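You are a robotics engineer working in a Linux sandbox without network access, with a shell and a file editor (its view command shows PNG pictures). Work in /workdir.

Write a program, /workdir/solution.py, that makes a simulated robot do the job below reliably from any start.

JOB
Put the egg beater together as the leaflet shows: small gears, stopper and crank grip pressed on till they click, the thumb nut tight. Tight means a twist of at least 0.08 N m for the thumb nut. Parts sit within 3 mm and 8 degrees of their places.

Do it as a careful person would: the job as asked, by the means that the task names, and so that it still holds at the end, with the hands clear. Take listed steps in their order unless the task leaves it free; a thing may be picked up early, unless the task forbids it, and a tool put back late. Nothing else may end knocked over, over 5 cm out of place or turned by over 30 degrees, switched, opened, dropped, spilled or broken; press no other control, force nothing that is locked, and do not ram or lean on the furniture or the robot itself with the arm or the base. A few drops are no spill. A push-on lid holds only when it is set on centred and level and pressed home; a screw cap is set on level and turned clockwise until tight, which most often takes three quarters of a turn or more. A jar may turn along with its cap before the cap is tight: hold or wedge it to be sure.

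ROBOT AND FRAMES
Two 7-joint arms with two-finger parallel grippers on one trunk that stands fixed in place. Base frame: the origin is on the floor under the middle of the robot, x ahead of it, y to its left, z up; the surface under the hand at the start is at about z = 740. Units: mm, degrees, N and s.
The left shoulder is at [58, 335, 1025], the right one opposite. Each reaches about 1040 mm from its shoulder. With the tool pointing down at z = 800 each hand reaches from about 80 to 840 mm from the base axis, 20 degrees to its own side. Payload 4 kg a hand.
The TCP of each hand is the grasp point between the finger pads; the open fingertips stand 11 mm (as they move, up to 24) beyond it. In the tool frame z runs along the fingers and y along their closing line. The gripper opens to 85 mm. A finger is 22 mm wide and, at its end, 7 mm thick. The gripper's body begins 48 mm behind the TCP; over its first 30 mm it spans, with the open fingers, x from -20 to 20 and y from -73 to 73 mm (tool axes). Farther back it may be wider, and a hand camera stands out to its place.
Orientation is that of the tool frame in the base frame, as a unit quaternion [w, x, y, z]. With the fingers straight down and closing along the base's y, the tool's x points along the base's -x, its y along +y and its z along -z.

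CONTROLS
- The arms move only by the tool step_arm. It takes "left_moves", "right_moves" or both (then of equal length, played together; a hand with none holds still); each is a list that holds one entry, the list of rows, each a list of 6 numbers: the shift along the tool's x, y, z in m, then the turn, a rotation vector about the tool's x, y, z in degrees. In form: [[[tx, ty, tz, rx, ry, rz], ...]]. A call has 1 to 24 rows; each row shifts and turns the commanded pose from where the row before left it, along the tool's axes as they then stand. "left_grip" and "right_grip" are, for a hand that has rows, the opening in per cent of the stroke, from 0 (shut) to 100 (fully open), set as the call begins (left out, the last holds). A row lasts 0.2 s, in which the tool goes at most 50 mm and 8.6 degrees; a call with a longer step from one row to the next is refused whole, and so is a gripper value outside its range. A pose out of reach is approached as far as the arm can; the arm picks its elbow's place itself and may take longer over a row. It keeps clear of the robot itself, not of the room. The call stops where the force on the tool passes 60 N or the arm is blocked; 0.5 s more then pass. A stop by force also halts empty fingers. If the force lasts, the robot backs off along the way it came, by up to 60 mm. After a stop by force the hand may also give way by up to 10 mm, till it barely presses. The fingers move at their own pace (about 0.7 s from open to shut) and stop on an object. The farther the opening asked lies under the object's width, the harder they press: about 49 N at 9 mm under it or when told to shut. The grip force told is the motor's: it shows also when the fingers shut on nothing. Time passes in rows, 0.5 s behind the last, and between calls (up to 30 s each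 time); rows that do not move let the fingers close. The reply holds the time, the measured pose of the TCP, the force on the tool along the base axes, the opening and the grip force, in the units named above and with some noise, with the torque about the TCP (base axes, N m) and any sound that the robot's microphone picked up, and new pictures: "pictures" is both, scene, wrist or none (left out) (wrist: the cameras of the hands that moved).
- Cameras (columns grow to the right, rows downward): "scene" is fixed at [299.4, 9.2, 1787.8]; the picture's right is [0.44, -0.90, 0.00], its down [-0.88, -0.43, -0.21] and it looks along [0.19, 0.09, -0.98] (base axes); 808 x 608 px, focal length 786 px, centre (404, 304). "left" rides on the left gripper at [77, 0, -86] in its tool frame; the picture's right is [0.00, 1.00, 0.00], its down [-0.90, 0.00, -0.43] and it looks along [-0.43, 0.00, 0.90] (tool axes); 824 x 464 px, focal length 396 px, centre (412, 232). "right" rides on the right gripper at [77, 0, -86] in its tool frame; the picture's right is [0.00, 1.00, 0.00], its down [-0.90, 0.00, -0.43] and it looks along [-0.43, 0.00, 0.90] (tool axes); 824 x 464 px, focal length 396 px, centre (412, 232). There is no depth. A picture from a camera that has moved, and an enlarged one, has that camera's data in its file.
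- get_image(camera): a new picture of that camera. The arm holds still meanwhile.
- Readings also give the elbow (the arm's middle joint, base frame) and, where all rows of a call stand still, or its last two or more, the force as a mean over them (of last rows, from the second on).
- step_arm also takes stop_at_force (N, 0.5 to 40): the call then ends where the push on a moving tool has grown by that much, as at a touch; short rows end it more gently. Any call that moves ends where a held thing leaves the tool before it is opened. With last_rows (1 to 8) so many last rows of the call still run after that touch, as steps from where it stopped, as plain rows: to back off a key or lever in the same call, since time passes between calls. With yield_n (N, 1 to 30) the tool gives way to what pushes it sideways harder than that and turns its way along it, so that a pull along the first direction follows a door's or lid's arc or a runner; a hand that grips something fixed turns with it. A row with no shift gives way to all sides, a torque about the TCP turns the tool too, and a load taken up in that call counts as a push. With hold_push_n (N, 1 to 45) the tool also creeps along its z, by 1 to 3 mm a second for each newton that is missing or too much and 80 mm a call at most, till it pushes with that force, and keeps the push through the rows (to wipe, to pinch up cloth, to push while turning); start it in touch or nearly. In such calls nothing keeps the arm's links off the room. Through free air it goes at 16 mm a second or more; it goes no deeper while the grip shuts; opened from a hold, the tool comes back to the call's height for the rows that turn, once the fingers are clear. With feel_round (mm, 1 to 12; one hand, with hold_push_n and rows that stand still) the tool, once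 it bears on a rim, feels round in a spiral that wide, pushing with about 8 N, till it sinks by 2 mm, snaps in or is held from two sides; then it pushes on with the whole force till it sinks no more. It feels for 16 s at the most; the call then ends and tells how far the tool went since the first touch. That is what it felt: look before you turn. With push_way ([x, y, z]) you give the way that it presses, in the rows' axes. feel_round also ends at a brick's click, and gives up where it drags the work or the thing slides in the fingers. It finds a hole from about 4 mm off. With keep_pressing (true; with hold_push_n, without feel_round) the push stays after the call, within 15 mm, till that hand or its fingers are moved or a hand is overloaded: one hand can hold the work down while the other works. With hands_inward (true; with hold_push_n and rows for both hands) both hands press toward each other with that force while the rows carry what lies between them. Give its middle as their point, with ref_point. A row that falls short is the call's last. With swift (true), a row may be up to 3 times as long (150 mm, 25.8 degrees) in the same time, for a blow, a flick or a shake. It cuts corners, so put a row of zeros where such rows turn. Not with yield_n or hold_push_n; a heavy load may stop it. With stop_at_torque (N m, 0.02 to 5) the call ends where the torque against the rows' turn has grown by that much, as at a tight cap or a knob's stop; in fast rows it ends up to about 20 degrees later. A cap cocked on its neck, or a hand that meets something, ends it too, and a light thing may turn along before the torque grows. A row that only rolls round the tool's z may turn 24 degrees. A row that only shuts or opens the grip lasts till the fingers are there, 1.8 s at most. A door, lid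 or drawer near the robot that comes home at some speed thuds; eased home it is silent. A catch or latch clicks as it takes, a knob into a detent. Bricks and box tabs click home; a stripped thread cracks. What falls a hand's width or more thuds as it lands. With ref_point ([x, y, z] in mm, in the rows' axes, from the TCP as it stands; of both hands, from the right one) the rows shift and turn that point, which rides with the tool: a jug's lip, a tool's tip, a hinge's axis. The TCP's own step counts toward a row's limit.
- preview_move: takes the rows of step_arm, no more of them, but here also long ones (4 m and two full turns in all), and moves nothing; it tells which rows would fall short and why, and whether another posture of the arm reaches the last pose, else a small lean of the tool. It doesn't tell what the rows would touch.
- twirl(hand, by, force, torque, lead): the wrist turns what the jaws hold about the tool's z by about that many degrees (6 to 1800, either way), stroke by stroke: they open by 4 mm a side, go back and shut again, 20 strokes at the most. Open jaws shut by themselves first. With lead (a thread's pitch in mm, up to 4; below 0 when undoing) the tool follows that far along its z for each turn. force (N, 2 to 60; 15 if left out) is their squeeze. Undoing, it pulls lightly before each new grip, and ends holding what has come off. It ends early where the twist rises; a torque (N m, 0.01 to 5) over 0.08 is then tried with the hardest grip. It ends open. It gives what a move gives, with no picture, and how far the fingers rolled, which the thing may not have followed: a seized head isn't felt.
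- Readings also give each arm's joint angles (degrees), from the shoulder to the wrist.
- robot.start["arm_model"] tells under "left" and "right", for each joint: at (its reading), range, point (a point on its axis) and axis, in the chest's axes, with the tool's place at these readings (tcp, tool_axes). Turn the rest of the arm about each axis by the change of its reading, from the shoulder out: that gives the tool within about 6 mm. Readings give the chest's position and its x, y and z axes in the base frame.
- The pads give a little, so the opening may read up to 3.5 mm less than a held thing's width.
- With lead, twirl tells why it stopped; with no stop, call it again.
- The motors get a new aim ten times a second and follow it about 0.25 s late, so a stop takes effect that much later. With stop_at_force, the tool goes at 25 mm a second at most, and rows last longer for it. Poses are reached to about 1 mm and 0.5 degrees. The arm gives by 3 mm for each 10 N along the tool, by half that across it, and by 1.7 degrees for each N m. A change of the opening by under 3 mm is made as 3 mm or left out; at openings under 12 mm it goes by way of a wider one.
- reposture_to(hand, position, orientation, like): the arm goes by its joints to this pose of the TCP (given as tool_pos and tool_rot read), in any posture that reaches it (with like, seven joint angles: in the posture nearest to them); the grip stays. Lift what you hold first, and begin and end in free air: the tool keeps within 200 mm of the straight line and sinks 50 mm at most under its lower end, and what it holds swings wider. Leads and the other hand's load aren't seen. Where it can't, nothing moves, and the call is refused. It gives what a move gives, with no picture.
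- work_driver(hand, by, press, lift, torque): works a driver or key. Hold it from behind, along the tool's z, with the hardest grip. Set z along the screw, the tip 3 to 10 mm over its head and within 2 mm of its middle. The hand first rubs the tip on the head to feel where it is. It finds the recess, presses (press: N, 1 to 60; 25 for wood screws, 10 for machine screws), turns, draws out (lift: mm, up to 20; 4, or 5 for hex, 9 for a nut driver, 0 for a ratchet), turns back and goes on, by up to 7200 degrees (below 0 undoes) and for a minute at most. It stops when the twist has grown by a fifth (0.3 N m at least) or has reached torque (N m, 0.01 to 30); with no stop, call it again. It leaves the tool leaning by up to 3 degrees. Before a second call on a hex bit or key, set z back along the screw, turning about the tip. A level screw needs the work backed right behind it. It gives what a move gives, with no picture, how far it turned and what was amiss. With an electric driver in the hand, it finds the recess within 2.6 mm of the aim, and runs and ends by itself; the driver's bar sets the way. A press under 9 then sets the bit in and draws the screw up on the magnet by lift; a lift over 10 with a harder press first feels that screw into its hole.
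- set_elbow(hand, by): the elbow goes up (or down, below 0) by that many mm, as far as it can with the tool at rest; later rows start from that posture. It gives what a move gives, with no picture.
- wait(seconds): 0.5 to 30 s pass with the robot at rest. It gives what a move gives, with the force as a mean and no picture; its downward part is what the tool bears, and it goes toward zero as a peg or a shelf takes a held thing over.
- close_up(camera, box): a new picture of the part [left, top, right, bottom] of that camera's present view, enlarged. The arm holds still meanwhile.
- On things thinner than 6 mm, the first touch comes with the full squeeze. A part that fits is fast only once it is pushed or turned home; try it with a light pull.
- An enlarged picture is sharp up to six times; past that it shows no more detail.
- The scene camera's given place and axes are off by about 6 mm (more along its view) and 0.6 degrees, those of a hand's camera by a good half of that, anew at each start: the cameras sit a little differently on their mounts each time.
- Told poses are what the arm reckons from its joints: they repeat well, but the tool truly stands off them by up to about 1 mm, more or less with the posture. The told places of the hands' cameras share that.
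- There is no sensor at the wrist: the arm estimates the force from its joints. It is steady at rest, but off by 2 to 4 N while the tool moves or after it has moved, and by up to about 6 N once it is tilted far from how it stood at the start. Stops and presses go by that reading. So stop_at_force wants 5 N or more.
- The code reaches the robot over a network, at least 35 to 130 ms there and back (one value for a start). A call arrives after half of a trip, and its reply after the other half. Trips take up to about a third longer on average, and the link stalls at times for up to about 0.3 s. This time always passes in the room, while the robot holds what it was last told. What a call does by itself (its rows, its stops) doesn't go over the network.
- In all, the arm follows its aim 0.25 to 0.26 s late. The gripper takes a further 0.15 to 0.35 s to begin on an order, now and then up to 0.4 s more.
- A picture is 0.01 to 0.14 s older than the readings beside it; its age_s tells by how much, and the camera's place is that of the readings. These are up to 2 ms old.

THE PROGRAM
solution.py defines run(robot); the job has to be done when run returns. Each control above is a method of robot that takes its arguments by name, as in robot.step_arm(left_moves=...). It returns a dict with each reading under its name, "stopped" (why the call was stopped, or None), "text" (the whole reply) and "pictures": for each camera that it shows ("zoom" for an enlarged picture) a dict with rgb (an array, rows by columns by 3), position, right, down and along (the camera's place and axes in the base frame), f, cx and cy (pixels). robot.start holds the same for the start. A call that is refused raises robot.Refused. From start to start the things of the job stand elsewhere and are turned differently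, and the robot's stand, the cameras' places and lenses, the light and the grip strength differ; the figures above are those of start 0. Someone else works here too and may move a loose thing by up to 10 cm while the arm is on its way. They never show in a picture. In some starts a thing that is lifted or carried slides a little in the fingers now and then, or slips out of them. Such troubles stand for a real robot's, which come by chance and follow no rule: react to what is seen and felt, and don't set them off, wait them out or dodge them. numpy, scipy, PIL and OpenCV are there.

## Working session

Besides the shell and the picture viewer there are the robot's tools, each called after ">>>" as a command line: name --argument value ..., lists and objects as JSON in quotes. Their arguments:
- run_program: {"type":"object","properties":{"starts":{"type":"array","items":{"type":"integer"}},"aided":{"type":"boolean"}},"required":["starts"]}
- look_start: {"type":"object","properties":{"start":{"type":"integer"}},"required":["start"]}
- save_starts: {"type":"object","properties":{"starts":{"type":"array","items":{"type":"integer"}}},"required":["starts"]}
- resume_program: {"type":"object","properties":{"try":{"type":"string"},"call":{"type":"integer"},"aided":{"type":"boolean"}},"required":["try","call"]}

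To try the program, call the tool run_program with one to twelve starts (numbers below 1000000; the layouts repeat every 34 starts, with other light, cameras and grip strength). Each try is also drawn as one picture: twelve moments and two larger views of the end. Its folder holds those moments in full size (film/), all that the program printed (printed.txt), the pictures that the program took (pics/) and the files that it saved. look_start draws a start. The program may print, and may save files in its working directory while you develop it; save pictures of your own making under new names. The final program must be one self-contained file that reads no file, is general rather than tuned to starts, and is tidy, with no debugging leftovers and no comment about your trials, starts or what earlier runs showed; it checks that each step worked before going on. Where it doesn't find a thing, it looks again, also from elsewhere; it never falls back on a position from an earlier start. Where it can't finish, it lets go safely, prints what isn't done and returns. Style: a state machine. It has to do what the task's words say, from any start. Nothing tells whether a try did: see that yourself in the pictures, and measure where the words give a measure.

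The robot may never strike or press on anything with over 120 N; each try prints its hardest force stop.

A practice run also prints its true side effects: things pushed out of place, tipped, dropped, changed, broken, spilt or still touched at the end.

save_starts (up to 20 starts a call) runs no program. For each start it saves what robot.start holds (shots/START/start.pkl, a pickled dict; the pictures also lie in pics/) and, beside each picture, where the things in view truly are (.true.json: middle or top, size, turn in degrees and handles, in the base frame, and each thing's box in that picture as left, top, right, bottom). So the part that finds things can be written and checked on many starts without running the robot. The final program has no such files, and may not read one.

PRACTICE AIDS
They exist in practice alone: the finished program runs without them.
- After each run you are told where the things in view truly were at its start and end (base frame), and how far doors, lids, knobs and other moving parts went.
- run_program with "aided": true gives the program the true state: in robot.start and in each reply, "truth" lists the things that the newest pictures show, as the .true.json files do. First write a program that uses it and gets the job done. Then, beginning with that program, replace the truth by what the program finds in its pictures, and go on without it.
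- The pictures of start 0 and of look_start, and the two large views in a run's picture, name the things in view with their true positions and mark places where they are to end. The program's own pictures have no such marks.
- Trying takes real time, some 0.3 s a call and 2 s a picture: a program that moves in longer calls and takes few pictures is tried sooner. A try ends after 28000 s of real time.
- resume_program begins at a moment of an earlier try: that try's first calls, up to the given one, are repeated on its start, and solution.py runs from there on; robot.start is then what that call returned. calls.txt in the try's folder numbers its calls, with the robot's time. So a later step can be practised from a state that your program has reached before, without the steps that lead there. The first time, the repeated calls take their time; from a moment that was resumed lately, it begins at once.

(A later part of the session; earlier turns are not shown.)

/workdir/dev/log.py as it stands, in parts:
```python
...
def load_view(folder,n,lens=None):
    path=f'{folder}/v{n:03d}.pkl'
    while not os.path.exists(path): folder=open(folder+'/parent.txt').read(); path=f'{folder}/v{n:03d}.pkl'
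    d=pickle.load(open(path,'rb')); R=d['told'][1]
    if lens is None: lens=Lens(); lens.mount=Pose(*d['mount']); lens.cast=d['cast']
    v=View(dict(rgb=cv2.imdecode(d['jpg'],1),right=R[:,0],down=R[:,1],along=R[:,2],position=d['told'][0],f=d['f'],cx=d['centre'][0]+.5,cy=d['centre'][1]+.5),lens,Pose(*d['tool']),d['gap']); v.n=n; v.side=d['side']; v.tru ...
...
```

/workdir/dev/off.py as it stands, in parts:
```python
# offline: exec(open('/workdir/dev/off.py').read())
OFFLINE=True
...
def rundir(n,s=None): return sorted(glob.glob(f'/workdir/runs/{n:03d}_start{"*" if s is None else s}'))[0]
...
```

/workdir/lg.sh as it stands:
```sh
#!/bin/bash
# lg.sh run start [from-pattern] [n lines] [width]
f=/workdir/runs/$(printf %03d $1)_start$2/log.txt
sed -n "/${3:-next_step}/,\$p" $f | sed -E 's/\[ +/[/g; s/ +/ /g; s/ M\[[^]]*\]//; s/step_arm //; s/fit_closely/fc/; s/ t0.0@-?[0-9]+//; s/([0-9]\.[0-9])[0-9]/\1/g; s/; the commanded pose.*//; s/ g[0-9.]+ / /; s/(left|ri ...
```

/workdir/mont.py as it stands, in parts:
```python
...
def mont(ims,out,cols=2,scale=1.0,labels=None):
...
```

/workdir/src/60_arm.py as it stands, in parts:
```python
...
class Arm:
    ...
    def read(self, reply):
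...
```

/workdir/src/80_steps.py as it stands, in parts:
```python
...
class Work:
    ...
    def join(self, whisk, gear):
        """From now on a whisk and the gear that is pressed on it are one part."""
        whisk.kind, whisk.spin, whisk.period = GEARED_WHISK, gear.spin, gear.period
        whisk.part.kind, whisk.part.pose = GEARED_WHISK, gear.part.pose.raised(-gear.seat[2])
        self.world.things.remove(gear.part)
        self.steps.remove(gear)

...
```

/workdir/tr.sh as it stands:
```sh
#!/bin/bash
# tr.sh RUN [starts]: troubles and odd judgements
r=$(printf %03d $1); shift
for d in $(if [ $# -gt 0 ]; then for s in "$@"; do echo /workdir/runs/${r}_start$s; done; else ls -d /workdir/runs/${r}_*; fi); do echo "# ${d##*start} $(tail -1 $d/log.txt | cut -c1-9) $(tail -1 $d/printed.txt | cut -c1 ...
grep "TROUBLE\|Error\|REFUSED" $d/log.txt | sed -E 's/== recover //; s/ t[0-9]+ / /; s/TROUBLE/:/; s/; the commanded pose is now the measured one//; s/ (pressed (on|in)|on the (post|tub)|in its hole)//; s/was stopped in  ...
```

>>> run_program --starts '[97,100,101,71,72,76,78,79,89,91]' --aided true

```text
start 97: the program ran to its end; ended at 1238 s after 779 calls; force stops 0; side effects: none; picture: runs/033_start97/film.png
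truly, at the start (base frame, mm): beater tub middle [523.0, 55.0, 788.0], turned -91.0 degrees; gear deck middle [587.0, 272.0, 774.0], turned 9.0 degrees; whisk head middle [366.0, -49.0, 767.0], turned -10.0 degrees; whisk head middle [397.0, -231.0, 767.0], turned -71.0 degrees; crank wheel middle [314.0, 313.0, 761.0], turned 101.0 degrees; steel collar middle [341.0, -112.0, 751.0], turned 9.0 degrees; small gear middle [662.0, -166.0, 753.0], turned -54.0 degrees; small gear middle [315.0, 15.0, 751.0], turned -18.0 degrees; thumb nut middle [693.0, 3.0, 748.0], turned -180.0 degrees; crank grip middle [360.0, 94.0, 758.0], turned -179.0 degrees; filler stopper middle [608.0, 96.0, 757.0], turned 98.0 degrees; egg beater board middle [493.0, 55.0, 744.0], turned -91.0 degrees; whisk stand middle [587.0, -182.0, 782.0], turned -91.0 degrees; egg beater leaflet middle [833.0, 122.0, 873.0], turned -86.0 degrees
truly, at the end (base frame, mm): beater tub middle [528.0, 55.0, 788.0], turned -92.0 degrees; gear deck middle [528.0, 54.0, 848.0], turned 88.0 degrees; whisk head middle [529.0, 99.0, 810.0], turned 39.0 degrees; whisk head middle [527.0, 11.0, 810.0], turned 170.0 degrees; crank wheel middle [528.0, 72.0, 854.0], turned 88.0 degrees; steel collar middle [528.0, 54.0, 860.0], turned 62.0 degrees; small gear middle [527.0, 11.0, 843.0], turned -20.0 degrees; small gear middle [529.0, 99.0, 843.0], turned 103.0 degrees; thumb nut middle [528.0, 54.0, 873.0], turned 114.0 degrees; crank grip middle [530.0, 112.0, 874.0], turned 99.0 degrees; filler stopper middle [571.0, 122.0, 837.0], turned -97.0 degrees; egg bread half middle [380.0, -665.0, 748.0], turned -86.0 degrees; red napkin middle [556.0, -472.0, 756.0], its own corners [[517.0, -500.0, 741.0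], [461.0, -435.0, 741.0], [537.0, -376.0, 750.0], [666.0, -562.0, 741.0]], 27% lying open; egg bread half middle [468.0, -665.0, 748.0], turned -93.0 degrees; egg carrier middle [575.0, 675.0, 770.0], turned -90.0 degrees; egg bread half middle [644.0, -665.0, 748.0], turned -92.0 degrees
The egg beater is put together.

start 100: the program ran to its end; ended at 1294 s after 808 calls; force stops 0; side effects: none; picture: runs/033_start100/film.png
truly, at the start (base frame, mm): beater tub middle [593.0, -41.0, 788.0], turned -175.0 degrees; gear deck middle [678.0, 139.0, 774.0], turned -95.0 degrees; whisk head middle [751.0, -146.0, 764.0], turned 78.0 degrees; whisk head middle [561.0, -235.0, 767.0], turned 139.0 degrees; crank wheel middle [523.0, 128.0, 764.0], turned -87.0 degrees; steel collar middle [607.0, -203.0, 751.0], turned 66.0 degrees; small gear middle [381.0, -208.0, 753.0], turned -104.0 degrees; small gear middle [731.0, -311.0, 753.0], turned 164.0 degrees; thumb nut middle [368.0, -24.0, 748.0], turned -114.0 degrees; crank grip middle [458.0, 47.0, 758.0], turned 146.0 degrees; filler stopper middle [449.0, -206.0, 757.0], turned -149.0 degrees; whisk stand middle [657.0, -338.0, 782.0], turned -89.0 degrees; egg beater board middle [554.0, -105.0, 744.0], turned -89.0 degrees
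truly, at the end (base frame, mm): beater tub middle [595.0, -39.0, 788.0], turned -177.0 degrees; gear deck middle [596.0, -38.0, 848.0], turned -177.0 degrees; whisk head middle [640.0, -36.0, 810.0], turned 50.0 degrees; whisk head middle [551.0, -41.0, 810.0], turned 102.0 degrees; crank wheel middle [578.0, -39.0, 854.0], turned -176.0 degrees; steel collar middle [596.0, -38.0, 860.0], turned -87.0 degrees; small gear middle [551.0, -41.0, 843.0], turned 52.0 degrees; small gear middle [640.0, -36.0, 843.0], turned 170.0 degrees; thumb nut middle [596.0, -38.0, 873.0], turned 70.0 degrees; crank grip middle [539.0, -42.0, 874.0], turned -163.0 degrees; filler stopper middle [525.0, -2.0, 837.0], turned 141.0 degrees; egg carrier middle [625.0, 475.0, 770.0], turned -90.0 degrees; red napkin middle [606.0, -672.0, 756.0], its own corners [[567.0, -700.0, 741.0], [511.0, -634.0, 741.0], [587.0, -576.0, 750.0], [716.0, -762.0, 741.0]], 27% lying open; egg carrier middle [625.0, 665.0, 770.0], turned -90.0 degrees; whisk stand middle [658.0, -338.0, 782.0], turned -89.0 degrees
The egg beater is put together.

start 101: the program ran to its end; ended at 1404 s after 863 calls; force stops 0; side effects: none; picture: runs/033_start101/film.png
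truly, at the start (base frame, mm): beater tub middle [599.0, -82.0, 788.0], turned -91.0 degrees; gear deck middle [656.0, 203.0, 774.0], turned -68.0 degrees; whisk head middle [740.0, -105.0, 763.0], turned 63.0 degrees; whisk head middle [481.0, -296.0, 767.0], turned -167.0 degrees; crank wheel middle [467.0, 238.0, 764.0], turned -117.0 degrees; steel collar middle [687.0, -118.0, 751.0], turned -52.0 degrees; small gear middle [742.0, -363.0, 752.0], turned 60.0 degrees; small gear middle [406.0, -62.0, 754.0], turned -80.0 degrees; thumb nut middle [509.0, -113.0, 756.0], turned -73.0 degrees; crank grip middle [481.0, -184.0, 758.0], turned 154.0 degrees; filler stopper middle [588.0, -319.0, 757.0], turned 107.0 degrees; egg beater board middle [569.0, -82.0, 744.0], turned -91.0 degrees; whisk stand middle [667.0, -318.0, 782.0], turned -91.0 degrees
truly, at the end (base frame, mm): beater tub middle [604.0, -76.0, 788.0], turned -92.0 degrees; gear deck middle [605.0, -75.0, 848.0], turned -92.0 degrees; whisk head middle [603.0, -119.0, 810.0], turned 95.0 degrees; whisk head middle [606.0, -31.0, 810.0], turned 59.0 degrees; crank wheel middle [604.0, -93.0, 854.0], turned -92.0 degrees; steel collar middle [605.0, -75.0, 860.0], turned 12.0 degrees; small gear middle [606.0, -31.0, 843.0], turned 12.0 degrees; small gear middle [603.0, -119.0, 843.0], turned -168.0 degrees; thumb nut middle [605.0, -75.0, 873.0], turned 76.0 degrees; crank grip middle [602.0, -133.0, 874.0], turned 116.0 degrees; filler stopper middle [562.0, -143.0, 837.0], turned 117.0 degrees; red napkin middle [606.0, -622.0, 756.0], its own corners [[567.0, -650.0, 741.0], [511.0, -584.0, 741.0], [587.0, -526.0, 750.0], [716.0, -712.0, 741.0]], 27% lying open; egg carrier middle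 [625.0, 525.0, 770.0], turned -90.0 degrees; egg bread half middle [430.0, -815.0, 748.0], turned -86.0 degrees
The egg beater is put together.

start 71: the program ran to its end; ended at 1266 s after 753 calls; force stops 0; side effects: none; picture: runs/033_start71/film.png
truly, at the start (base frame, mm): beater tub middle [540.0, -92.0, 788.0], turned -90.0 degrees; gear deck middle [615.0, 192.0, 774.0], turned -81.0 degrees; whisk head middle [475.0, -259.0, 767.0], turned 80.0 degrees; whisk head middle [354.0, -224.0, 767.0], turned -174.0 degrees; crank wheel middle [469.0, 234.0, 764.0], turned 16.0 degrees; steel collar middle [372.0, 82.0, 751.0], turned 147.0 degrees; small gear middle [636.0, -53.0, 754.0], turned -49.0 degrees; small gear middle [494.0, -387.0, 754.0], turned 97.0 degrees; thumb nut middle [351.0, -145.0, 756.0], turned 98.0 degrees; crank grip middle [508.0, 36.0, 758.0], turned 74.0 degrees; filler stopper middle [636.0, -118.0, 757.0], turned -156.0 degrees; whisk stand middle [608.0, -328.0, 782.0], turned -90.0 degrees; egg beater board middle [510.0, -92.0, 744.0], turned -90.0 degrees; red napkin middle [556.0, -572.0, 756.0], its own corners [[517.0, -600.0, 741.0], [461.0, -535.0, 741.0], [537.0, -476.0, 750.0], [666.0, -662.0, 741.0]], 27% lying open
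truly, at the end (base frame, mm): beater tub middle [544.0, -92.0, 788.0], turned -91.0 degrees; gear deck middle [544.0, -93.0, 848.0], turned 88.0 degrees; whisk head middle [547.0, -48.0, 810.0], turned 78.0 degrees; whisk head middle [543.0, -137.0, 810.0], turned 135.0 degrees; crank wheel middle [545.0, -75.0, 854.0], turned 87.0 degrees; steel collar middle [544.0, -93.0, 860.0], turned 24.0 degrees; small gear middle [547.0, -48.0, 843.0], turned -107.0 degrees; small gear middle [543.0, -137.0, 843.0], turned -169.0 degrees; thumb nut middle [544.0, -93.0, 873.0], turned 180.0 degrees; crank grip middle [547.0, -35.0, 874.0], turned 83.0 degrees; filler stopper middle [586.0, -25.0, 837.0], turned -151.0 degrees; red napkin middle [556.0, -572.0, 756.0], its own corners [[517.0, -600.0, 741.0], [461.0, -535.0, 741.0], [537.0, -476.0, 750.0], [666.0, -662.0, 741.0]], 27% lying open; egg carrier middle [575.0, 575.0, 770.0], turned -90.0 degrees; egg bread half middle [380.0, -765.0, 748.0], turned -86.0 degrees; egg bread half middle [468.0, -765.0, 748.0], turned -93.0 degrees; whisk stand middle [609.0, -328.0, 782.0], turned -90.0 degrees
The egg beater is put together.

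start 72: the program ran to its end; ended at 1367 s after 841 calls; force stops 0; side effects: none; picture: runs/033_start72/film.png
truly, at the start (base frame, mm): beater tub middle [609.0, -35.0, 788.0], turned -57.0 degrees; gear deck middle [594.0, 334.0, 774.0], turned -86.0 degrees; whisk head middle [475.0, -305.0, 767.0], turned -77.0 degrees; whisk head middle [856.0, -353.0, 776.0], turned 128.0 degrees; crank wheel middle [420.0, 296.0, 764.0], turned 11.0 degrees; steel collar middle [732.0, 45.0, 751.0], turned -95.0 degrees; small gear middle [436.0, -27.0, 754.0], turned 75.0 degrees; small gear middle [454.0, -89.0, 754.0], turned 102.0 degrees; thumb nut middle [478.0, 79.0, 756.0], turned -16.0 degrees; crank grip middle [433.0, -159.0, 758.0], turned 115.0 degrees; filler stopper middle [752.0, -43.0, 752.0], turned 89.0 degrees; whisk stand middle [663.0, -253.0, 782.0], turned -91.0 degrees; egg beater board middle [568.0, -16.0, 744.0], turned -91.0 degrees; red napkin middle [606.0, -522.0, 756.0], its own corners [[567.0, -550.0, 741.0], [511.0, -484.0, 741.0], [587.0, -426.0, 750.0], [716.0, -612.0, 741.0]], 27% lying open
truly, at the end (base frame, mm): beater tub middle [610.0, -33.0, 788.0], turned -57.0 degrees; gear deck middle [610.0, -33.0, 848.0], turned 123.0 degrees; whisk head middle [586.0, 5.0, 810.0], turned 69.0 degrees; whisk head middle [634.0, -69.0, 810.0], turned 78.0 degrees; crank wheel middle [601.0, -17.0, 854.0], turned 121.0 degrees; steel collar middle [610.0, -33.0, 861.0], turned -104.0 degrees; small gear middle [586.0, 5.0, 843.0], turned -154.0 degrees; small gear middle [634.0, -69.0, 843.0], turned -141.0 degrees; thumb nut middle [610.0, -33.0, 873.0], turned 99.0 degrees; crank grip middle [580.0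, 17.0, 874.0], turned 138.0 degrees; filler stopper middle [606.0, 47.0, 837.0], turned 128.0 degrees; egg bread half middle [430.0, -715.0, 748.0], turned -86.0 degrees; red napkin middle [606.0, -522.0, 756.0], its own corners [[567.0, -550.0, 741.0], [511.0, -484.0, 741.0], [587.0, -426.0, 750.0], [716.0, -612.0, 741.0]], 27% lying open; egg bread half middle [518.0, -715.0, 748.0], turned -93.0 degrees; egg bread half middle [606.0, -715.0, 748.0], turned -88.0 degrees
The egg beater is put together.

start 76: the program ran to its end; ended at 1193 s after 746 calls; force stops 0; side effects: none; picture: runs/033_start76/film.png
truly, at the start (base frame, mm): beater tub middle [606.0, 165.0, 788.0], turned 164.0 degrees; gear deck middle [601.0, 375.0, 774.0], turned 8.0 degrees; whisk head middle [428.0, -55.0, 767.0], turned 43.0 degrees; whisk head middle [465.0, -179.0, 767.0], turned 66.0 degrees; crank wheel middle [392.0, 311.0, 764.0], turned -18.0 degrees; steel collar middle [473.0, 167.0, 751.0], turned -115.0 degrees; small gear middle [352.0, -228.0, 754.0], turned -36.0 degrees; small gear middle [624.0, 35.0, 754.0], turned -126.0 degrees; thumb nut middle [665.0, -16.0, 756.0], turned -85.0 degrees; crank grip middle [575.0, -69.0, 758.0], turned 175.0 degrees; filler stopper middle [541.0, -128.0, 757.0], turned 81.0 degrees; whisk stand middle [609.0, -187.0, 782.0], turned -90.0 degrees; egg beater board middle [509.0, 48.0, 744.0], turned -90.0 degrees; egg beater leaflet middle [840.0, -117.0, 873.0], turned -90.0 degrees; red napkin middle [556.0, -522.0, 756.0], its own corners [[517.0, -550.0, 741.0], [461.0, -485.0, 741.0], [537.0, -426.0, 750.0], [666.0, -612.0, 741.0]], 27% lying open
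truly, at the end (base frame, mm): beater tub middle [610.0, 163.0, 788.0], turned 164.0 degrees; gear deck middle [610.0, 163.0, 848.0], turned 163.0 degrees; whisk head middle [568.0, 176.0, 810.0], turned 153.0 degrees; whisk head middle [653.0, 150.0, 810.0], turned -156.0 degrees; crank wheel middle [593.0, 167.0, 854.0], turned 164.0 degrees; steel collar middle [611.0, 163.0, 860.0], turned 88.0 degrees; small gear middle [653.0, 150.0, 843.0], turned 116.0 degrees; small gear middle [568.0, 176.0, 843.0], turned -28.0 degrees; thumb nut middle [610.0, 163.0, 873.0], turned -75.0 degrees; crank grip middle [555.0, 178.0, 874.0], turned 79.0 degrees; filler stopper middle [556.0, 221.0, 837.0], turned 174.0 degrees; red napkin middle [556.0, -522.0, 756.0], its own corners [[517.0, -550.0, 741.0], [461.0, -485.0, 741.0], [537.0, -426.0, 750.0], [666.0, -612.0, 741.0]], 27% lying open; egg bread half middle [380.0, -715.0, 748.0], turned -86.0 degrees; egg bread half middle [468.0, -715.0, 748.0], turned -93.0 degrees; egg carrier middle [575.0, 625.0, 770.0], turned -90.0 degrees; egg bread half middle [556.0, -715.0, 748.0], turned -88.0 degrees
The egg beater is put together.

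start 78: the program ran to its end; ended at 1298 s after 771 calls; force stops 0; side effects: none; picture: runs/033_start78/film.png
truly, at the start (base frame, mm): beater tub middle [425.0, -56.0, 788.0], turned -74.0 degrees; gear deck middle [562.0, 290.0, 774.0], turned -171.0 degrees; whisk head middle [517.0, -235.0, 785.0], turned -143.0 degrees; whisk head middle [564.0, 142.0, 767.0], turned -131.0 degrees; crank wheel middle [472.0, 124.0, 764.0], turned -9.0 degrees; steel collar middle [332.0, 259.0, 751.0], turned 46.0 degrees; small gear middle [625.0, 40.0, 754.0], turned -111.0 degrees; small gear middle [621.0, -192.0, 754.0], turned -13.0 degrees; thumb nut middle [400.0, 285.0, 756.0], turned 55.0 degrees; crank grip middle [275.0, 163.0, 754.0], turned -151.0 degrees; filler stopper middle [291.0, -16.0, 757.0], turned 58.0 degrees; whisk stand middle [554.0, -123.0, 782.0], turned -91.0 degrees; egg beater board middle [459.0, 114.0, 744.0], turned -91.0 degrees; red napkin middle [506.0, -422.0, 756.0], its own corners [[467.0, -450.0, 741.0], [411.0, -385.0, 741.0], [487.0, -326.0, 750.0], [616.0, -512.0, 741.0]], 27% lying open
truly, at the end (base frame, mm): beater tub middle [428.0, -55.0, 788.0], turned -74.0 degrees; gear deck middle [428.0, -56.0, 848.0], turned 105.0 degrees; whisk head middle [440.0, -97.0, 810.0], turned -105.0 degrees; whisk head middle [417.0, -13.0, 810.0], turned -32.0 degrees; crank wheel middle [424.0, -38.0, 854.0], turned 104.0 degrees; steel collar middle [428.0, -56.0, 860.0], turned 116.0 degrees; small gear middle [417.0, -13.0, 843.0], turned -1.0 degrees; small gear middle [440.0, -97.0, 843.0], turned -58.0 degrees; thumb nut middle [428.0, -56.0, 873.0], turned 156.0 degrees; crank grip middle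 [415.0, 0.0, 874.0], turned 120.0 degrees; filler stopper middle [449.0, 22.0, 837.0], turned -152.0 degrees; egg bread half middle [418.0, -615.0, 748.0], turned -93.0 degrees; egg bread half middle [330.0, -615.0, 748.0], turned -86.0 degrees; red napkin middle [506.0, -422.0, 756.0], its own corners [[467.0, -450.0, 741.0], [411.0, -385.0, 741.0], [487.0, -326.0, 750.0], [616.0, -512.0, 741.0]], 27% lying open; egg bread half middle [506.0, -615.0, 748.0], turned -88.0 degrees; egg bread half middle [594.0, -615.0, 748.0], turned -92.0 degrees
The egg beater is put together.

start 79: the program ran to its end; ended at 3012 s after 1758 calls; force stops 0; side effects: none; picture: runs/033_start79/film.png
truly, at the start (base frame, mm): beater tub middle [746.0, -98.0, 788.0], turned -89.0 degrees; gear deck middle [699.0, 89.0, 774.0], turned 94.0 degrees; whisk head middle [505.0, -246.0, 767.0], turned 114.0 degrees; whisk head middle [578.0, -87.0, 767.0], turned -122.0 degrees; crank wheel middle [526.0, 204.0, 764.0], turned -31.0 degrees; steel collar middle [641.0, -145.0, 751.0], turned 79.0 degrees; small gear middle [744.0, -453.0, 754.0], turned -25.0 degrees; small gear middle [785.0, -338.0, 752.0], turned -169.0 degrees; thumb nut middle [564.0, -344.0, 756.0], turned 21.0 degrees; crank grip middle [551.0, -288.0, 758.0], turned -81.0 degrees; filler stopper middle [416.0, 34.0, 749.0], turned -21.0 degrees; whisk stand middle [709.0, -324.0, 782.0], turned -89.0 degrees; egg beater board middle [605.0, -91.0, 744.0], turned -89.0 degrees
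truly, at the end (base frame, mm): beater tub middle [749.0, -97.0, 788.0], turned -87.0 degrees; gear deck middle [758.0, -84.0, 848.0], turned 93.0 degrees; whisk head middle [761.0, -128.0, 810.0], turned -150.0 degrees; whisk head middle [755.0, -41.0, 810.0], turned 33.0 degrees; crank wheel middle [773.0, -95.0, 854.0], turned -34.0 degrees; steel collar middle [758.0, -85.0, 860.0], turned -69.0 degrees; small gear middle [761.0, -128.0, 843.0], turned 120.0 degrees; small gear middle [755.0, -41.0, 843.0], turned 57.0 degrees; thumb nut middle [758.0, -84.0, 873.0], turned 144.0 degrees; crank grip middle [821.0, -5.0, 750.0], turned -101.0 degrees; filler stopper middle [794.0, -13.0, 837.0], turned -21.0 degrees; red napkin middle [656.0, -622.0, 756.0], its own corners [[617.0, -650.0, 741.0], [561.0, -584.0, 741.0], [637.0, -526.0, 750.0], [766.0, -711.0, 741.0]], 27% lying open; egg carrier middle [675.0, 525.0, 770.0], turned -90.0 degrees; egg bread half middle [480.0, -815.0, 748.0], turned -86.0 degrees
Not done: crank grip pressed on. The last trouble: the crank grip cannot be taken as it lies.

start 89: the program ran to its end; ended at 1355 s after 833 calls; force stops 0; side effects: none; picture: runs/033_start89/film.png
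truly, at the start (base frame, mm): beater tub middle [586.0, 26.0, 788.0], turned 170.0 degrees; gear deck middle [607.0, 194.0, 774.0], turned -91.0 degrees; whisk head middle [448.0, -18.0, 767.0], turned 79.0 degrees; whisk head middle [408.0, -122.0, 767.0], turned 140.0 degrees; crank wheel middle [489.0, 207.0, 764.0], turned -89.0 degrees; steel collar middle [375.0, 211.0, 751.0], turned -131.0 degrees; small gear middle [373.0, -257.0, 754.0], turned -138.0 degrees; small gear middle [424.0, -346.0, 754.0], turned 72.0 degrees; thumb nut middle [344.0, 120.0, 754.0], turned -147.0 degrees; crank grip middle [406.0, 75.0, 758.0], turned 87.0 degrees; filler stopper middle [545.0, -217.0, 757.0], turned 73.0 degrees; whisk stand middle [610.0, -277.0, 782.0], turned -91.0 degrees; egg beater board middle [516.0, -39.0, 744.0], turned -91.0 degrees
truly, at the end (base frame, mm): beater tub middle [588.0, 19.0, 788.0], turned 164.0 degrees; gear deck middle [589.0, 20.0, 848.0], turned 164.0 degrees; whisk head middle [547.0, 33.0, 810.0], turned 129.0 degrees; whisk head middle [631.0, 6.0, 810.0], turned -162.0 degrees; crank wheel middle [572.0, 25.0, 854.0], turned 164.0 degrees; steel collar middle [589.0, 20.0, 861.0], turned 109.0 degrees; small gear middle [547.0, 33.0, 843.0], turned -122.0 degrees; small gear middle [631.0, 6.0, 843.0], turned -88.0 degrees; thumb nut middle [589.0, 20.0, 873.0], turned 37.0 degrees; crank grip middle [533.0, 36.0, 874.0], turned -123.0 degrees; filler stopper middle [534.0, 78.0, 837.0], turned -34.0 degrees; red napkin middle [556.0, -572.0, 756.0], its own corners [[517.0, -600.0, 741.0], [461.0, -535.0, 741.0], [537.0, -476.0, 750.0], [666.0, -662.0, 741.0]], 27% lying open; egg carrier middle [575.0, 575.0, 770.0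], turned -90.0 degrees; egg bread half middle [380.0, -765.0, 748.0], turned -86.0 degrees; egg bread half middle [468.0, -765.0, 748.0], turned -93.0 degrees; egg bread half middle [556.0, -765.0, 748.0], turned -88.0 degrees
The egg beater is put together.

start 91: the program ran to its end; ended at 1574 s after 1001 calls; force stops 0; side effects: none; picture: runs/033_start91/film.png
truly, at the start (base frame, mm): beater tub middle [483.0, 48.0, 788.0], turned 87.0 degrees; gear deck middle [603.0, 266.0, 774.0], turned 25.0 degrees; whisk head middle [379.0, -191.0, 767.0], turned -31.0 degrees; whisk head middle [688.0, -263.0, 763.0], turned -114.0 degrees; crank wheel middle [361.0, 201.0, 764.0], turned -74.0 degrees; steel collar middle [631.0, 126.0, 751.0], turned -54.0 degrees; small gear middle [402.0, -246.0, 754.0], turned 1.0 degrees; small gear middle [327.0, -154.0, 751.0], turned -100.0 degrees; thumb nut middle [465.0, -212.0, 756.0], turned 93.0 degrees; crank grip middle [575.0, 138.0, 758.0], turned 92.0 degrees; filler stopper middle [316.0, 19.0, 749.0], turned 164.0 degrees; egg beater board middle [505.0, 60.0, 744.0], turned -90.0 degrees; whisk stand middle [605.0, -175.0, 782.0], turned -90.0 degrees
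truly, at the end (base frame, mm): beater tub middle [489.0, 48.0, 788.0], turned 86.0 degrees; gear deck middle [489.0, 48.0, 848.0], turned 85.0 degrees; whisk head middle [493.0, 91.0, 810.0], turned 29.0 degrees; whisk head middle [484.0, 5.0, 810.0], turned 5.0 degrees; crank wheel middle [490.0, 65.0, 854.0], turned 86.0 degrees; steel collar middle [489.0, 47.0, 860.0], turned 31.0 degrees; small gear middle [484.0, 5.0, 843.0], turned 98.0 degrees; small gear middle [493.0, 91.0, 843.0], turned 10.0 degrees; thumb nut middle [489.0, 48.0, 873.0], turned 179.0 degrees; crank grip middle [493.0, 105.0, 874.0], turned -81.0 degrees; filler stopper middle [535.0, 113.0, 837.0], turned -20.0 degrees; egg bread half middle [380.0, -665.0, 748.0], turned -86.0 degrees; red napkin middle [556.0, -472.0, 756.0], its own corners [[517.0, -500.0, 741.0], [461.0, -435.0, 741.0], [537.0, -376.0, 750.0], [666.0, -562.0, 741.0]], 27% lying open; egg bread half middle [468.0, -665.0, 748.0], turned -93.0 degrees; egg bread half middle [556.0, -665.0, 748.0], turned -88.0 degrees; egg carrier middle [575.0, 675.0, 770.0], turned -90.0 degrees
The egg beater is put together.
```

```bash
cd /workdir
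N=14 ./tr.sh 33; grep "^== " runs/033_start79/log.txt | grep -v "next_step\|choose_grasp\|review\|locate\|leave_in" | sed -E 's/ t[0-9]+ / /; s/ +/ /g; s/== //; s/ (pressed (on|in)|on the (post|tub)|in its hole)//; s/engaged/e/; s/tight False//' | cut -c1-95 | sed -n 1,140p | tr '\n' ';' | cut -c1-6000
```

```text
# 100 real 2203 The egg beater is put together.
# 101 real 2352 The egg beater is put together.
@151 first whisk : the right arm stop 5 (right hand): the held thing left the tool at pick:2314 go:1170
   #289 reposture_to REFUSED it found no way there; nothing moved
   #290 reposture_to REFUSED it found no way there; nothing moved
   #291 reposture_to REFUSED it found no way there; nothing moved
# 71 real 2043 The egg beater is put together.
# 72 real 2387 The egg beater is put together.
# 76 real 1948 The egg beater is put together.
# 78 real 2089 The egg beater is put together.
@342 stopper : the left arm fell short at pick:2290 travel:1256 go:1175
# 79 real 4169 Not done: crank grip pressed on. The last trouble: the crank
@231 second whisk : no loose whisk is to be seen at next_step:2249
@639 crank wheel : the left arm stop 5 (left hand): the held thing left the tool at pick:2314 go:1170
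@1156 crank grip : the right arm finds no way at carry:2380 travel:1255
@1304 crank grip : the crank grip is not where it was at locate:2255
@1453 crank grip : the crank grip cannot be taken as it lies at choose_grasp:2269
@1525 crank grip : the left arm fell short at pick:2298 go:1175
@1583 crank grip : the crank grip cannot be taken as it lies at choose_grasp:2269
@1709 crank grip : the crank grip is not to be seen in its place at check:2455
@1754 crank grip : the crank grip cannot be taken as it lies at choose_grasp:2269
# 89 real 2218 The egg beater is put together.
@240 first small gear : the fingers missed the small gear at pick:2306
# 91 real 2630 The egg beater is put together.
@209 second whisk : the right arm stop 8 (right hand): the held thing left the tool at lay_down:2369 travel:1256 go:1170
@265 second whisk : the right arm stop 5 (right hand): the held thing left the tool at pick:2314 go:1170
# 97 real 1960 The egg beater is put together.
@335 stopper : the fingers missed the stopper at pick:2306
survey @0 deck ;calibrate @30 deck ;take_stock @78 deck ;sight_tub @165 deck ;pick @170 deck right cost 1.6 w14L20 relay False way [0. 0. 1.] tool-tilt 20;carry @177 deck ;align @179 deck ;set_down @183 deck ;check @189 deck ;judge @195 deck offset [0.39 0.33] tilt 0.3 e False ;pick @201 first whisk right cost 2.7 w8L30 relay False way [0. 0. 1.] tool-tilt 50;carry @210 first whisk ;align @213 first whisk ;set_down @218 first whisk ;check @225 first whisk ;judge @231 first whisk offset [ 0.82 -1.16] tilt 1.7 e False ;look_afresh @233 second whisk ;search_seat @239 second whisk ;search_table @245 second whisk ;take_stock @267 second whisk ;pick @279 second whisk right cost 4.0 w8L60 relay False way [0. 0. 1.] tool-tilt 20;carry @286 second whisk ;align @288 second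 whisk ;set_down @293 second whisk ;check @300 second whisk ;judge @306 second whisk offset [ 0.32 -0.57] tilt 1.4 e False ;pick @313 first small gear right cost 3.1 w31L40 relay False way [0. 0. 1.] tool-tilt 12;carry @321 first small gear ;align @323 first small gear ;set_down @328 first small gear ;check @334 first small gear ;judge @340 first small gear offset [0.67 0.53] tilt 1.1 e False ;press @340 first small gear ;check @354 first small gear ;judge @360 first small gear offset [ 0.59 -0.44] tilt 1.1 e True ;pick @366 second small gear right cost 1.8 w31L20 relay False way [0. 0. 1.] tool-tilt 20;carry @374 second small gear ;align @376 second small gear ;set_down @381 second small gear ;check @387 second small gear ;judge @393 second small gear offset [0.54 1.1 ] tilt 0.8 e False ;press @393 second small gear ;check @407 second small gear ;judge @413 second small gear offset [ 0.57 -0.63] tilt 0.4 e True ;pick @421 stopper right cost 2.0 w24L-20 relay False way [0. 0. 1.] tool-tilt 20;carry @431 stopper ;align @433 stopper ;set_down @438 stopper ;check @444 stopper ;judge @450 stopper offset [0.96 0.39] tilt 3.4 e False ;press @450 stopper ;check @464 stopper ;judge @470 stopper offset [ 1.2 -0.43] tilt 6.2 e True ;pick @482 first whisk left cost 4.6 w31L40 relay False way [0. 0. 1.] tool-tilt 29;carry @492 first whisk ;align @494 first whisk ;carry @504 first whisk ;align @509 first whisk ;set_down @514 first whisk ;carry @564 first whisk ;align @567 first whisk ;set_down @572 first whisk ;check @579 first whisk ;judge @593 first whisk offset [1.07 2.98] tilt 0.3 e False ;pick @593 first whisk right cost 2.9 w31L20 relay False way [0. 0. 1.] tool-tilt 20;carry @600 first whisk ;align @602 first whisk ;set_down @605 first whisk ;check @612 first whisk ;judge @618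 first whisk offset [1.18 2.01] tilt 1.8 e False ;pick @632 crank wheel left cost 2.8 w30L30 relay False way [0. 0. 1.] tool-tilt 30;recover @639 crank wheel TROUBLE the left arm was stopped in row 5 (left hand): the held thing ;look_afresh @641 crank wheel ;search_seat @649 crank wheel ;search_table @655 crank wheel ;take_stock @678 crank wheel ;pick @686 crank wheel left cost 2.9 w30L-30 relay False way [0. 0. 1.] tool-tilt 30;carry @693 crank wheel ;align @696 crank wheel ;carry @707 crank wheel ;align @712 crank wheel ;set_down @717 crank wheel ;check @725 crank wheel ;judge @734 crank wheel offset [0.46 0.26] tilt 0.4 e False ;pick @740 collar right cost 2.3 w26L20 relay False way [0. 0. 1.] tool-tilt 20;carry @747 collar ;align @749 collar ;set_down @754 collar ;check @761 collar ;judge @779 collar offset [0.66 0.18] tilt 3.2 e False ;pick @785 thumb nut tight right cost 1.2 w30L20 relay False way [0. 0. 1.] tool-tilt 20;carry @793 thumb nut tight ;align @796 thumb nut tight ;set_down @801 thumb nut tight ;check @821 thumb nut tight ;judge @827 thumb nut tight offset [0. 7.1] tilt 0.0 e True ;tighten @827 thumb nut tight ;check @1016 thumb nut tight ;judge @1034 thumb nut tight offset [ 0.53 -0.3 ] tilt 0.5 e True tight True;pick @1040 crank grip right cost 4.5 w23L60 relay False way [0. 0. 1.] tool-tilt 26;carry @1047 crank grip ;align @1049 crank grip ;set_down @1052 crank grip ;sight_crank @1087 crank grip ;carry @1095 crank grip ;align @1101 crank grip ;set_down @1106 crank grip ;sight_crank @1140 crank grip ;carry @1148 crank grip ;recover @1156 crank grip TROUBLE the right arm finds no way at carry:2380 travel:1255;lay_down @1156 crank grip ;pick @1171 crank grip right cost 1.7 w23L20 relay False way [0. 0. 1.] tool-tilt 20;carry @1179 crank grip ;align @1181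 crank grip ;set_down @1186 crank grip ;sight_crank @1217 crank grip ;carry @1226 crank grip ;align @1232 crank grip ;set_down @1237 crank grip ;check @1253 crank grip ;judge @1271 crank grip offset [ 31.66 -15.71] tilt 84.7 e False ;pick @1271 crank grip right cost 12.4 Sw23bL-80 relay True way [0. 0. 1.] tool-tilt 19;lay_down @1279 crank grip ;look_afresh @1306 crank grip ;search_table @1314 crank grip ;take_stock @1338 crank grip ;pick @1346 crank grip left cost 4.0 w23L40 relay False way [0. 0. 1.] tool-tilt 45;carry @1355 crank grip ;align @1357 crank grip ;set_down @1362 crank grip ;sight_crank @1397 crank grip ;carry @1405 crank grip ;align @1411 crank grip ;set_down @1416 crank grip ;check @1432 crank grip ;judge @1453 crank grip offset [ 72.98 -104.78] tilt 52.3 e False ;look_afresh @1455 crank grip ;search_table @1461 crank grip ;take_stock @1483 crank grip ;pick @1519 crank grip left cost 5.2 w23bL30 relay True way [0. 0. 1.] tool-tilt 30;
```

View /workdir/runs/033_start79/film.png

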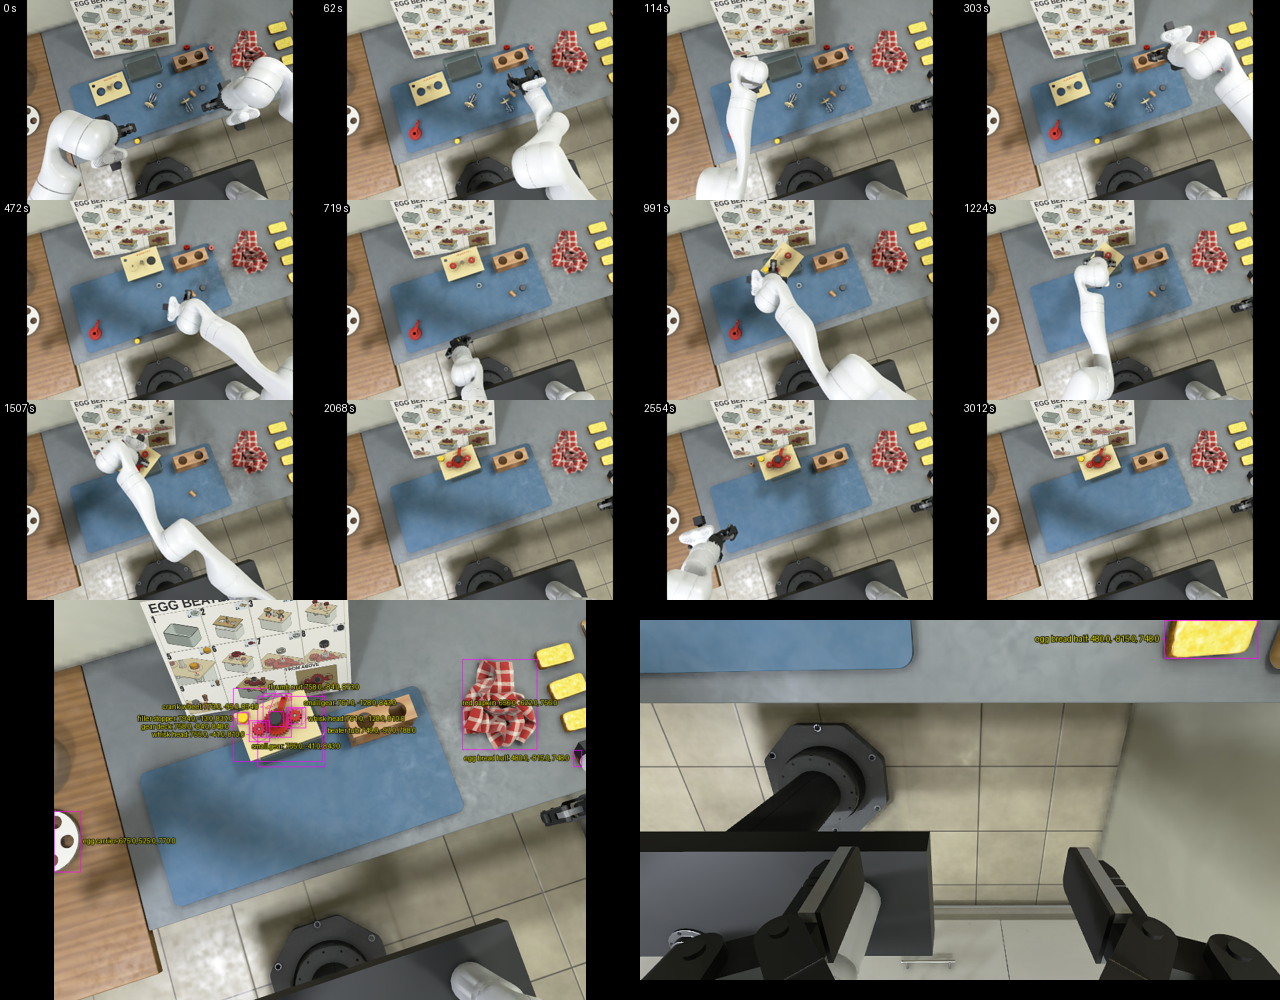

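```bash
cd /workdir && ./lg.sh 33 79 "== check @444" 48 165; cat > /tmp/t6.py <<'EOF'
exec(open('/workdir/dev/off.py').read())
d=rundir(33,79); last=None
for n in range(40,200):
    try: v=load_view(d,n)
    except Exception: break
    T={t['name']:t for t in v.truth or []}
    s=' '.join(f"{k[:10]}{T[k]['centre']} y{T[k]['yaw']:.0f} t{T[k].get('tilt')}" for k in ('beater tub','gear deck') if k in T)
    if 'gear deck' in T and (last is None or np.abs(np.subtract(T['gear deck']['centre'],last)).max()>1.5): print(n,s); last=T['gear deck']['centre']
EOF
python3 /tmp/t6.py
```

```text
== check @444 t1276 stopper pressed in 
 fc deck v101,102 f3 [745.4 -98.5 833. ] y91.3 d[-0.5 -0.0 0. ] a0.1 ok 0.8
 fit deck v101,102 f4 [745.4 -98.5 833.2] y91.3 d[-0.0 0.0 0.2] a0.0 ok 0.8
 fc stopper v101,102 f6 [784.6 -28.0 828.6] t3.4@-98 y0.6 d[-0.0 0.2 0.7] a4.5 ok 0.7
== judge @450 t1286 stopper pressed in offset [0.9 0.3] tilt 3.4 engaged False tight False
== press @450 t1286 stopper pressed in 
 #452 r {'g': 0.0} -> [786.4 -28.5 897.5] F[-0.6 0. 0.9] gap 0.0 
 #454 r {'stop_at_f': 6.0} -> [786.5 -27.6 873.6] F[-0.9 0. 4.7] gap 0.0 
 #455 r {'hold_push': 11.0} -> [788.1 -27.7 873.4] F[-1. -0.2 9. ] gap 0.0 
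 #456 r {'hold_push': 18.0} -> [788.8 -27.6 872.9] F[0.9 -1.6 16.9] gap 0.0 
 #457 r {'hold_push': 25.0} -> [788.7 -27.3 872.3] F[1.7 -0.9 23.6] gap 0.0 
 #458 r {'hold_push': 32.0} -> [789.8 -28. 872.3] F[-2. -0.8 2.1] gap 0.0 STOP the arm was blocked
 #459 r {'hold_push': 23.0} -> [792.7 -28.1 871.6] F[1.2 -1. 20.6] gap 0.0 stops so far: 1
 #460 r {'hold_push': 14.0} -> [787.9 -27.7 872.3] F[5.5 0.4 14.4] gap 0.0 stops so far: 1
 #461 r {'hold_push': 2.0} -> [782.3 -27.7 872.1] F[1.4 -1.6 4.3] gap 0.0 stops so far: 1
 #462 r {'hold_push': 2.0} -> [784.4 -27.2 872.3] F[-1.1 1.2 1.7] gap 0.0 stops so far: 1
 #463 r {'g': 23.5} -> [784.7 -27.3 872.4] F[-1. -0.1 -0.5] gap 20.0 stops so far: 1
 #464 r {} -> [785.2 -27.3 908.2] F[-1.3 -0.5 0.5] gap 20.0 stops so far: 1
== check @464 t1334 stopper pressed in 
 #466 r {'g': 100.0} -> [734.6 -36.9 905.6] F[0.4 -0.3 -1.9] gap 85.1 stops so far: 1
 #469 r {'g': 100.0} -> [757.6 -83.4 896.3] F[-0.7 -2. 0.2] gap 85.1 stops so far: 1
 fc deck v103,104 f3 [746.9 -98.2 833. ] y92.1 d[1.5 0.2 0. ] a0.8 ok 0.7
 fit deck v103,104 f4 [746.9 -98.2 833. ] y92.1 d[-0. -0. -0.] a0.0 ok 0.7
 fc stopper v103,104 f6 [785.3 -28.4 827.5] t6.2@140 y3.4 d[0.2 -1.1 -0.8] a8.8 ok 0.8
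== judge @470 t1342 stopper pressed in offset [1.2 -0.4] tilt 6.2 engaged True tight False
== review @470 t1342 stopper pressed in 
 fit whisk with its gear v103,104 f3 [745.6 -54.3 833. ] y-13.5 d[-0.6 -0.0 0. ] a0.4 ok 0.3
 #472 r {'g': 100.0} -> [713.7 -107.5 902.1] F[-0.6 -1. 0.2] gap 85.1 stops so far: 1
 #475 r {'g': 100.0} -> [704.3 -35.2 912. ] F[0. -0.9 0.2] gap 85.1 stops so far: 1
 recognise whisk with its gear v105,106 0.8 [740.7 -56.8 835.0] t22.6@35 y-27.2
 fit whisk with its gear v103,104 f3 [748.3 -142.6 833. ] y135.5 d[0.7 0.4 0. ] a0.9 ok 0.7
== locate @476 t1360 first whisk in its hole 
 #478 r {'g': 100.0} -> [691.3 -43.1 915. ] F[-1.1 0. -1. ] gap 85.1 stops so far: 1
 #481 r {'g': 100.0} -> [719.5 -101.8 917.8] F[-0.6 -0.2 1. ] gap 85.1 stops so far: 1
 recognise whisk with its gear v107,108 0.8 [740.8 -57.0 835.1 ] t22.8@37 y-27.2
== pick @482 t1380 first whisk in its hole left cost 4.6 w31L40 relay False way [0. 0. 1.] tool-tilt 29
 #484 r {} -> [379. -519.6 1068.6] F[-0.7 0.5 1.1] gap 85.1 stops so far: 1
 #486 l {'g': 48.2} -> [726.8 -33.7 907.5] F[0.6 -3. -0.7] gap 40.9 stops so far: 1
 fc whisk with its gear v109 f3 [741.5 -56.7 835.0] t22.8@37 y-26.9 d[0.7 0.3 -0.0] a0.3 ok 0.8
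 #488 l {} -> [737.2 -41. 888.6] F[-0.8 -1.4 0.5] gap 40.9 stops so far: 1
 #489 l {'stop_at_f': 9.0} -> [744.7 -46.9 867.3] F[1.2 -1. 1.2] gap 40.9 stops so far: 1
 #490 l {'stop_at_f': 9.0} -> [744.7 -47.1 869.6] F[1.6 -1.6 -0.3] gap 40.9 stops so far: 1
 #491 l {'g': 0.0} -> [744.7 -46.9 868.6] F[1.1 -1.7 0.1] gap 25.9 stops so far: 1
 #492 l {} -> [744.8 -46.5 913.9] F[0.3 -1.1 -3.5] gap 25.9 stops so far: 1
 #494 l {} -> [741.6 -47.6 938.5] F[-0.1 -2.1 0.5] gap 25.9 stops so far: 1
== align @494 t1410 first whisk in its hole 
 fit_held whisk with its gear v110 [745.8 -54.3 904.8] t0.5@95 y-72.7 d[0.1 0.0 0.5] a0.5 ok 0.9
 fc deck v111 f3 [745.8 -98.6 833. ] y92.8 d[-1.1 -0.4 0. ] a0.7 ok 0.5
40 beater tub[746.0, -98.0, 788.0] y-89 t0 gear deck[699.0, 89.0, 774.0] y94 t0
49 beater tub[746.0, -98.0, 788.0] y-89 t0 gear deck[747.0, -99.0, 863.0] y92 t0
50 beater tub[746.0, -98.0, 788.0] y-89 t0 gear deck[747.0, -98.0, 848.0] y91 t0
101 beater tub[746.0, -98.0, 788.0] y-89 t0 gear deck[745.0, -99.0, 848.0] y91 t0
103 beater tub[746.0, -98.0, 788.0] y-88 t0 gear deck[747.0, -99.0, 848.0] y92 t0
110 beater tub[745.0, -98.0, 788.0] y-88 t0 gear deck[744.0, -98.0, 854.0] y125 t0
123 beater tub[746.0, -99.0, 788.0] y-88 t0 gear deck[746.0, -98.0, 854.0] y125 t0
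169 beater tub[747.0, -99.0, 788.0] y-88 t0 gear deck[750.0, -100.0, 854.0] y125 t0
174 beater tub[747.0, -99.0, 788.0] y-88 t0 gear deck[751.0, -96.0, 854.0] y125 t0
175 beater tub[747.0, -99.0, 788.0] y-88 t0 gear deck[754.0, -91.0, 854.0] y126 t0
176 beater tub[748.0, -99.0, 788.0] y-88 t0 gear deck[762.0, -75.0, 854.0] y120 t0
177 beater tub[750.0, -97.0, 788.0] y-87 t0 gear deck[759.0, -86.0, 848.0] y93 t0
178 beater tub[749.0, -97.0, 788.0] y-87 t0 gear deck[758.0, -84.0, 848.0] y93 t0
```

```bash
cd /workdir && grep -c "^== press" runs/03[03]_*/log.txt | awk -F: '{s+=$2} END{print s" presses"}'; grep -H "hold_push.*STOP" runs/029*/log.txt runs/03[03]_*/log.txt | grep -v stop_at_t | sed -E 's/ +/ /g; s/ M\[[^]]*\]//; s/runs.//; s/.log.txt//' | cut -c1-190; echo; grep "fit deck v" runs/033_start79/log.txt | sed -E 's/ +/ /g; s/t0.0@-?[0-9]+//; s/d\[.*\] a[0-9.]+//; s/fit deck//' | sed -n 16,40p | tr '\n' ';'; echo; grep -H -A3 "^== review" runs/029*/log.txt runs/03[03]_*/log.txt | grep -c "^.*-   fit whisk"; grep -H "recognise whisk" runs/029*/log.txt runs/03[03]_*/log.txt | grep "83[0-9]\.[0-9]* *\]" | sed -E 's/ +/ /g; s/runs.//; s/.log.txt//' | cut -c1-120 | awk '{print $1,$(NF-2),$(NF-1)}' | tr '\n' ';'
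```

```text
72 presses
033_start79: #458 step_arm r {'hold_push': 32.0} -> [789.8 -28. 872.3] F[-2. -0.8 2.1] gap 0.0 g26.8 STOP the arm was blocked; the commanded pose is now the measured one heard: snap / stops 

  v111 f4 [745.37 -97.73 837.07]  y91.5  ok 0.49;  v112,113 f4 [744.38 -97.48 838.97]  y124.9  ok 0.78;  v115 f4 [746.57 -96.85 834.45]  y125.4  ok 0.51;  v117 f4 [746.39 -97.64 839.03]  y125.6  ok 0.71;  v118,119 f4 [744.92 -97.74 836.3 ]  y125.3  ok 0.51;  v124 f4 [746.19 -97.37 839.7 ]  y124.8  ok 0.70;  v125,126 f4 [745.75 -97.01 837.12]  y124.8  ok 0.53;  v132,133 f4 [746.22 -97.52 839.03]  y124.8  ok 0.85;  v146 f4 [747.35 -96.71 832.94]  y124.9  ok 0.47;  v147,148 f4 [746.44 -97.48 839.46]  y124.8  ok 0.87;  v150 f4 [747.36 -96.6 833.52]  y124.9  ok 0.41;  v151,152 f4 [745.57 -98.5 839.37]  y124.7  ok 0.82;  v157 f4 [746.61 -99.38 836. ]  y124.8  ok 0.70;  v158,159 f4 [ 747.01 -101.29 832.32]  y124.9  ok 0.46;  v160,161 f4 [747.75 -98.62 839.58]  y124.9  ok 0.66;  v168 f4 [749.62 -99.86 834.21]  y124.8  ok 0.86;  v171,172 f4 [750.61 -99.3 839.44]  y124.8  ok 0.71;  v173 f4 [750.43 -97.15 833. ]  y124.7  ok 0.74;  v174 f4 [752.16 -92.46 831.26]  y124.5  ok 0.76;  v175 f4 [754.51 -87.51 830.25]  y126.2  ok 0.78;  v176 f4 [756.7 -87.5 832.72]  y124.0  ok 0.21;  v177 f4 [762.62 -87.45 832.75]  y124.6  ok 0.15;  v178,179 f4 [760.38 -84.32 831.44]  y126.0  ok 0.19;  v180,181 f4 [758.83 -84.31 833.52]  y92.8  ok 0.64;  v188 f4 [758.27 -83.67 832.99]  y92.8  ok 0.93;
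263
033_start79: 835.07] t22.6@35;033_start79: ] t22.8@37;033_start79: 839.27] t0.3@-158;033_start79: 839.26] t0.4@22;
```

```bash
cd /workdir && grep -n "#45[5-9]\|#46[0-2]" runs/033_start79/log.txt | cut -c1-260 | sed -E 's/ +/ /g' | sed -n 4,5p; sed -n '455,460p' runs/033_start79/calls.txt | cut -c1-250; cat > /tmp/t7.py <<'EOF'
exec(open('/workdir/dev/off.py').read())
d=rundir(33,79)
V=[load_view(d,n) for n in (102,104,107,111)]
mont([cv2.cvtColor(v.rgb,cv2.COLOR_RGB2BGR) if False else v.rgb for v in V],'/workdir/v/a.png',2,0.75,[v.n for v in V])
EOF
python3 /tmp/t7.py
```

```text
277: #458 step_arm r {'hold_push': 32.0} -> [789.8 -28. 872.3] F[-2. -0.8 2.1] M[ 0.22 -0.14 0.03] gap 0.0 g26.8 STOP the arm was blocked; the commanded pose is now the measured one heard: snap / stops so far: 1
278: #459 step_arm r {'hold_push': 23.0} -> [792.7 -28.1 871.6] F[ 1.2 -1. 20.6] M[-0.07 -0.15 -0.03] gap 0.0 g27.0 stops so far: 1
455 759.4 s step_arm
456 761.0 s step_arm
457 762.6 s step_arm
458 764.7 s step_arm
459 766.3 s step_arm
460 768.0 s step_arm
```

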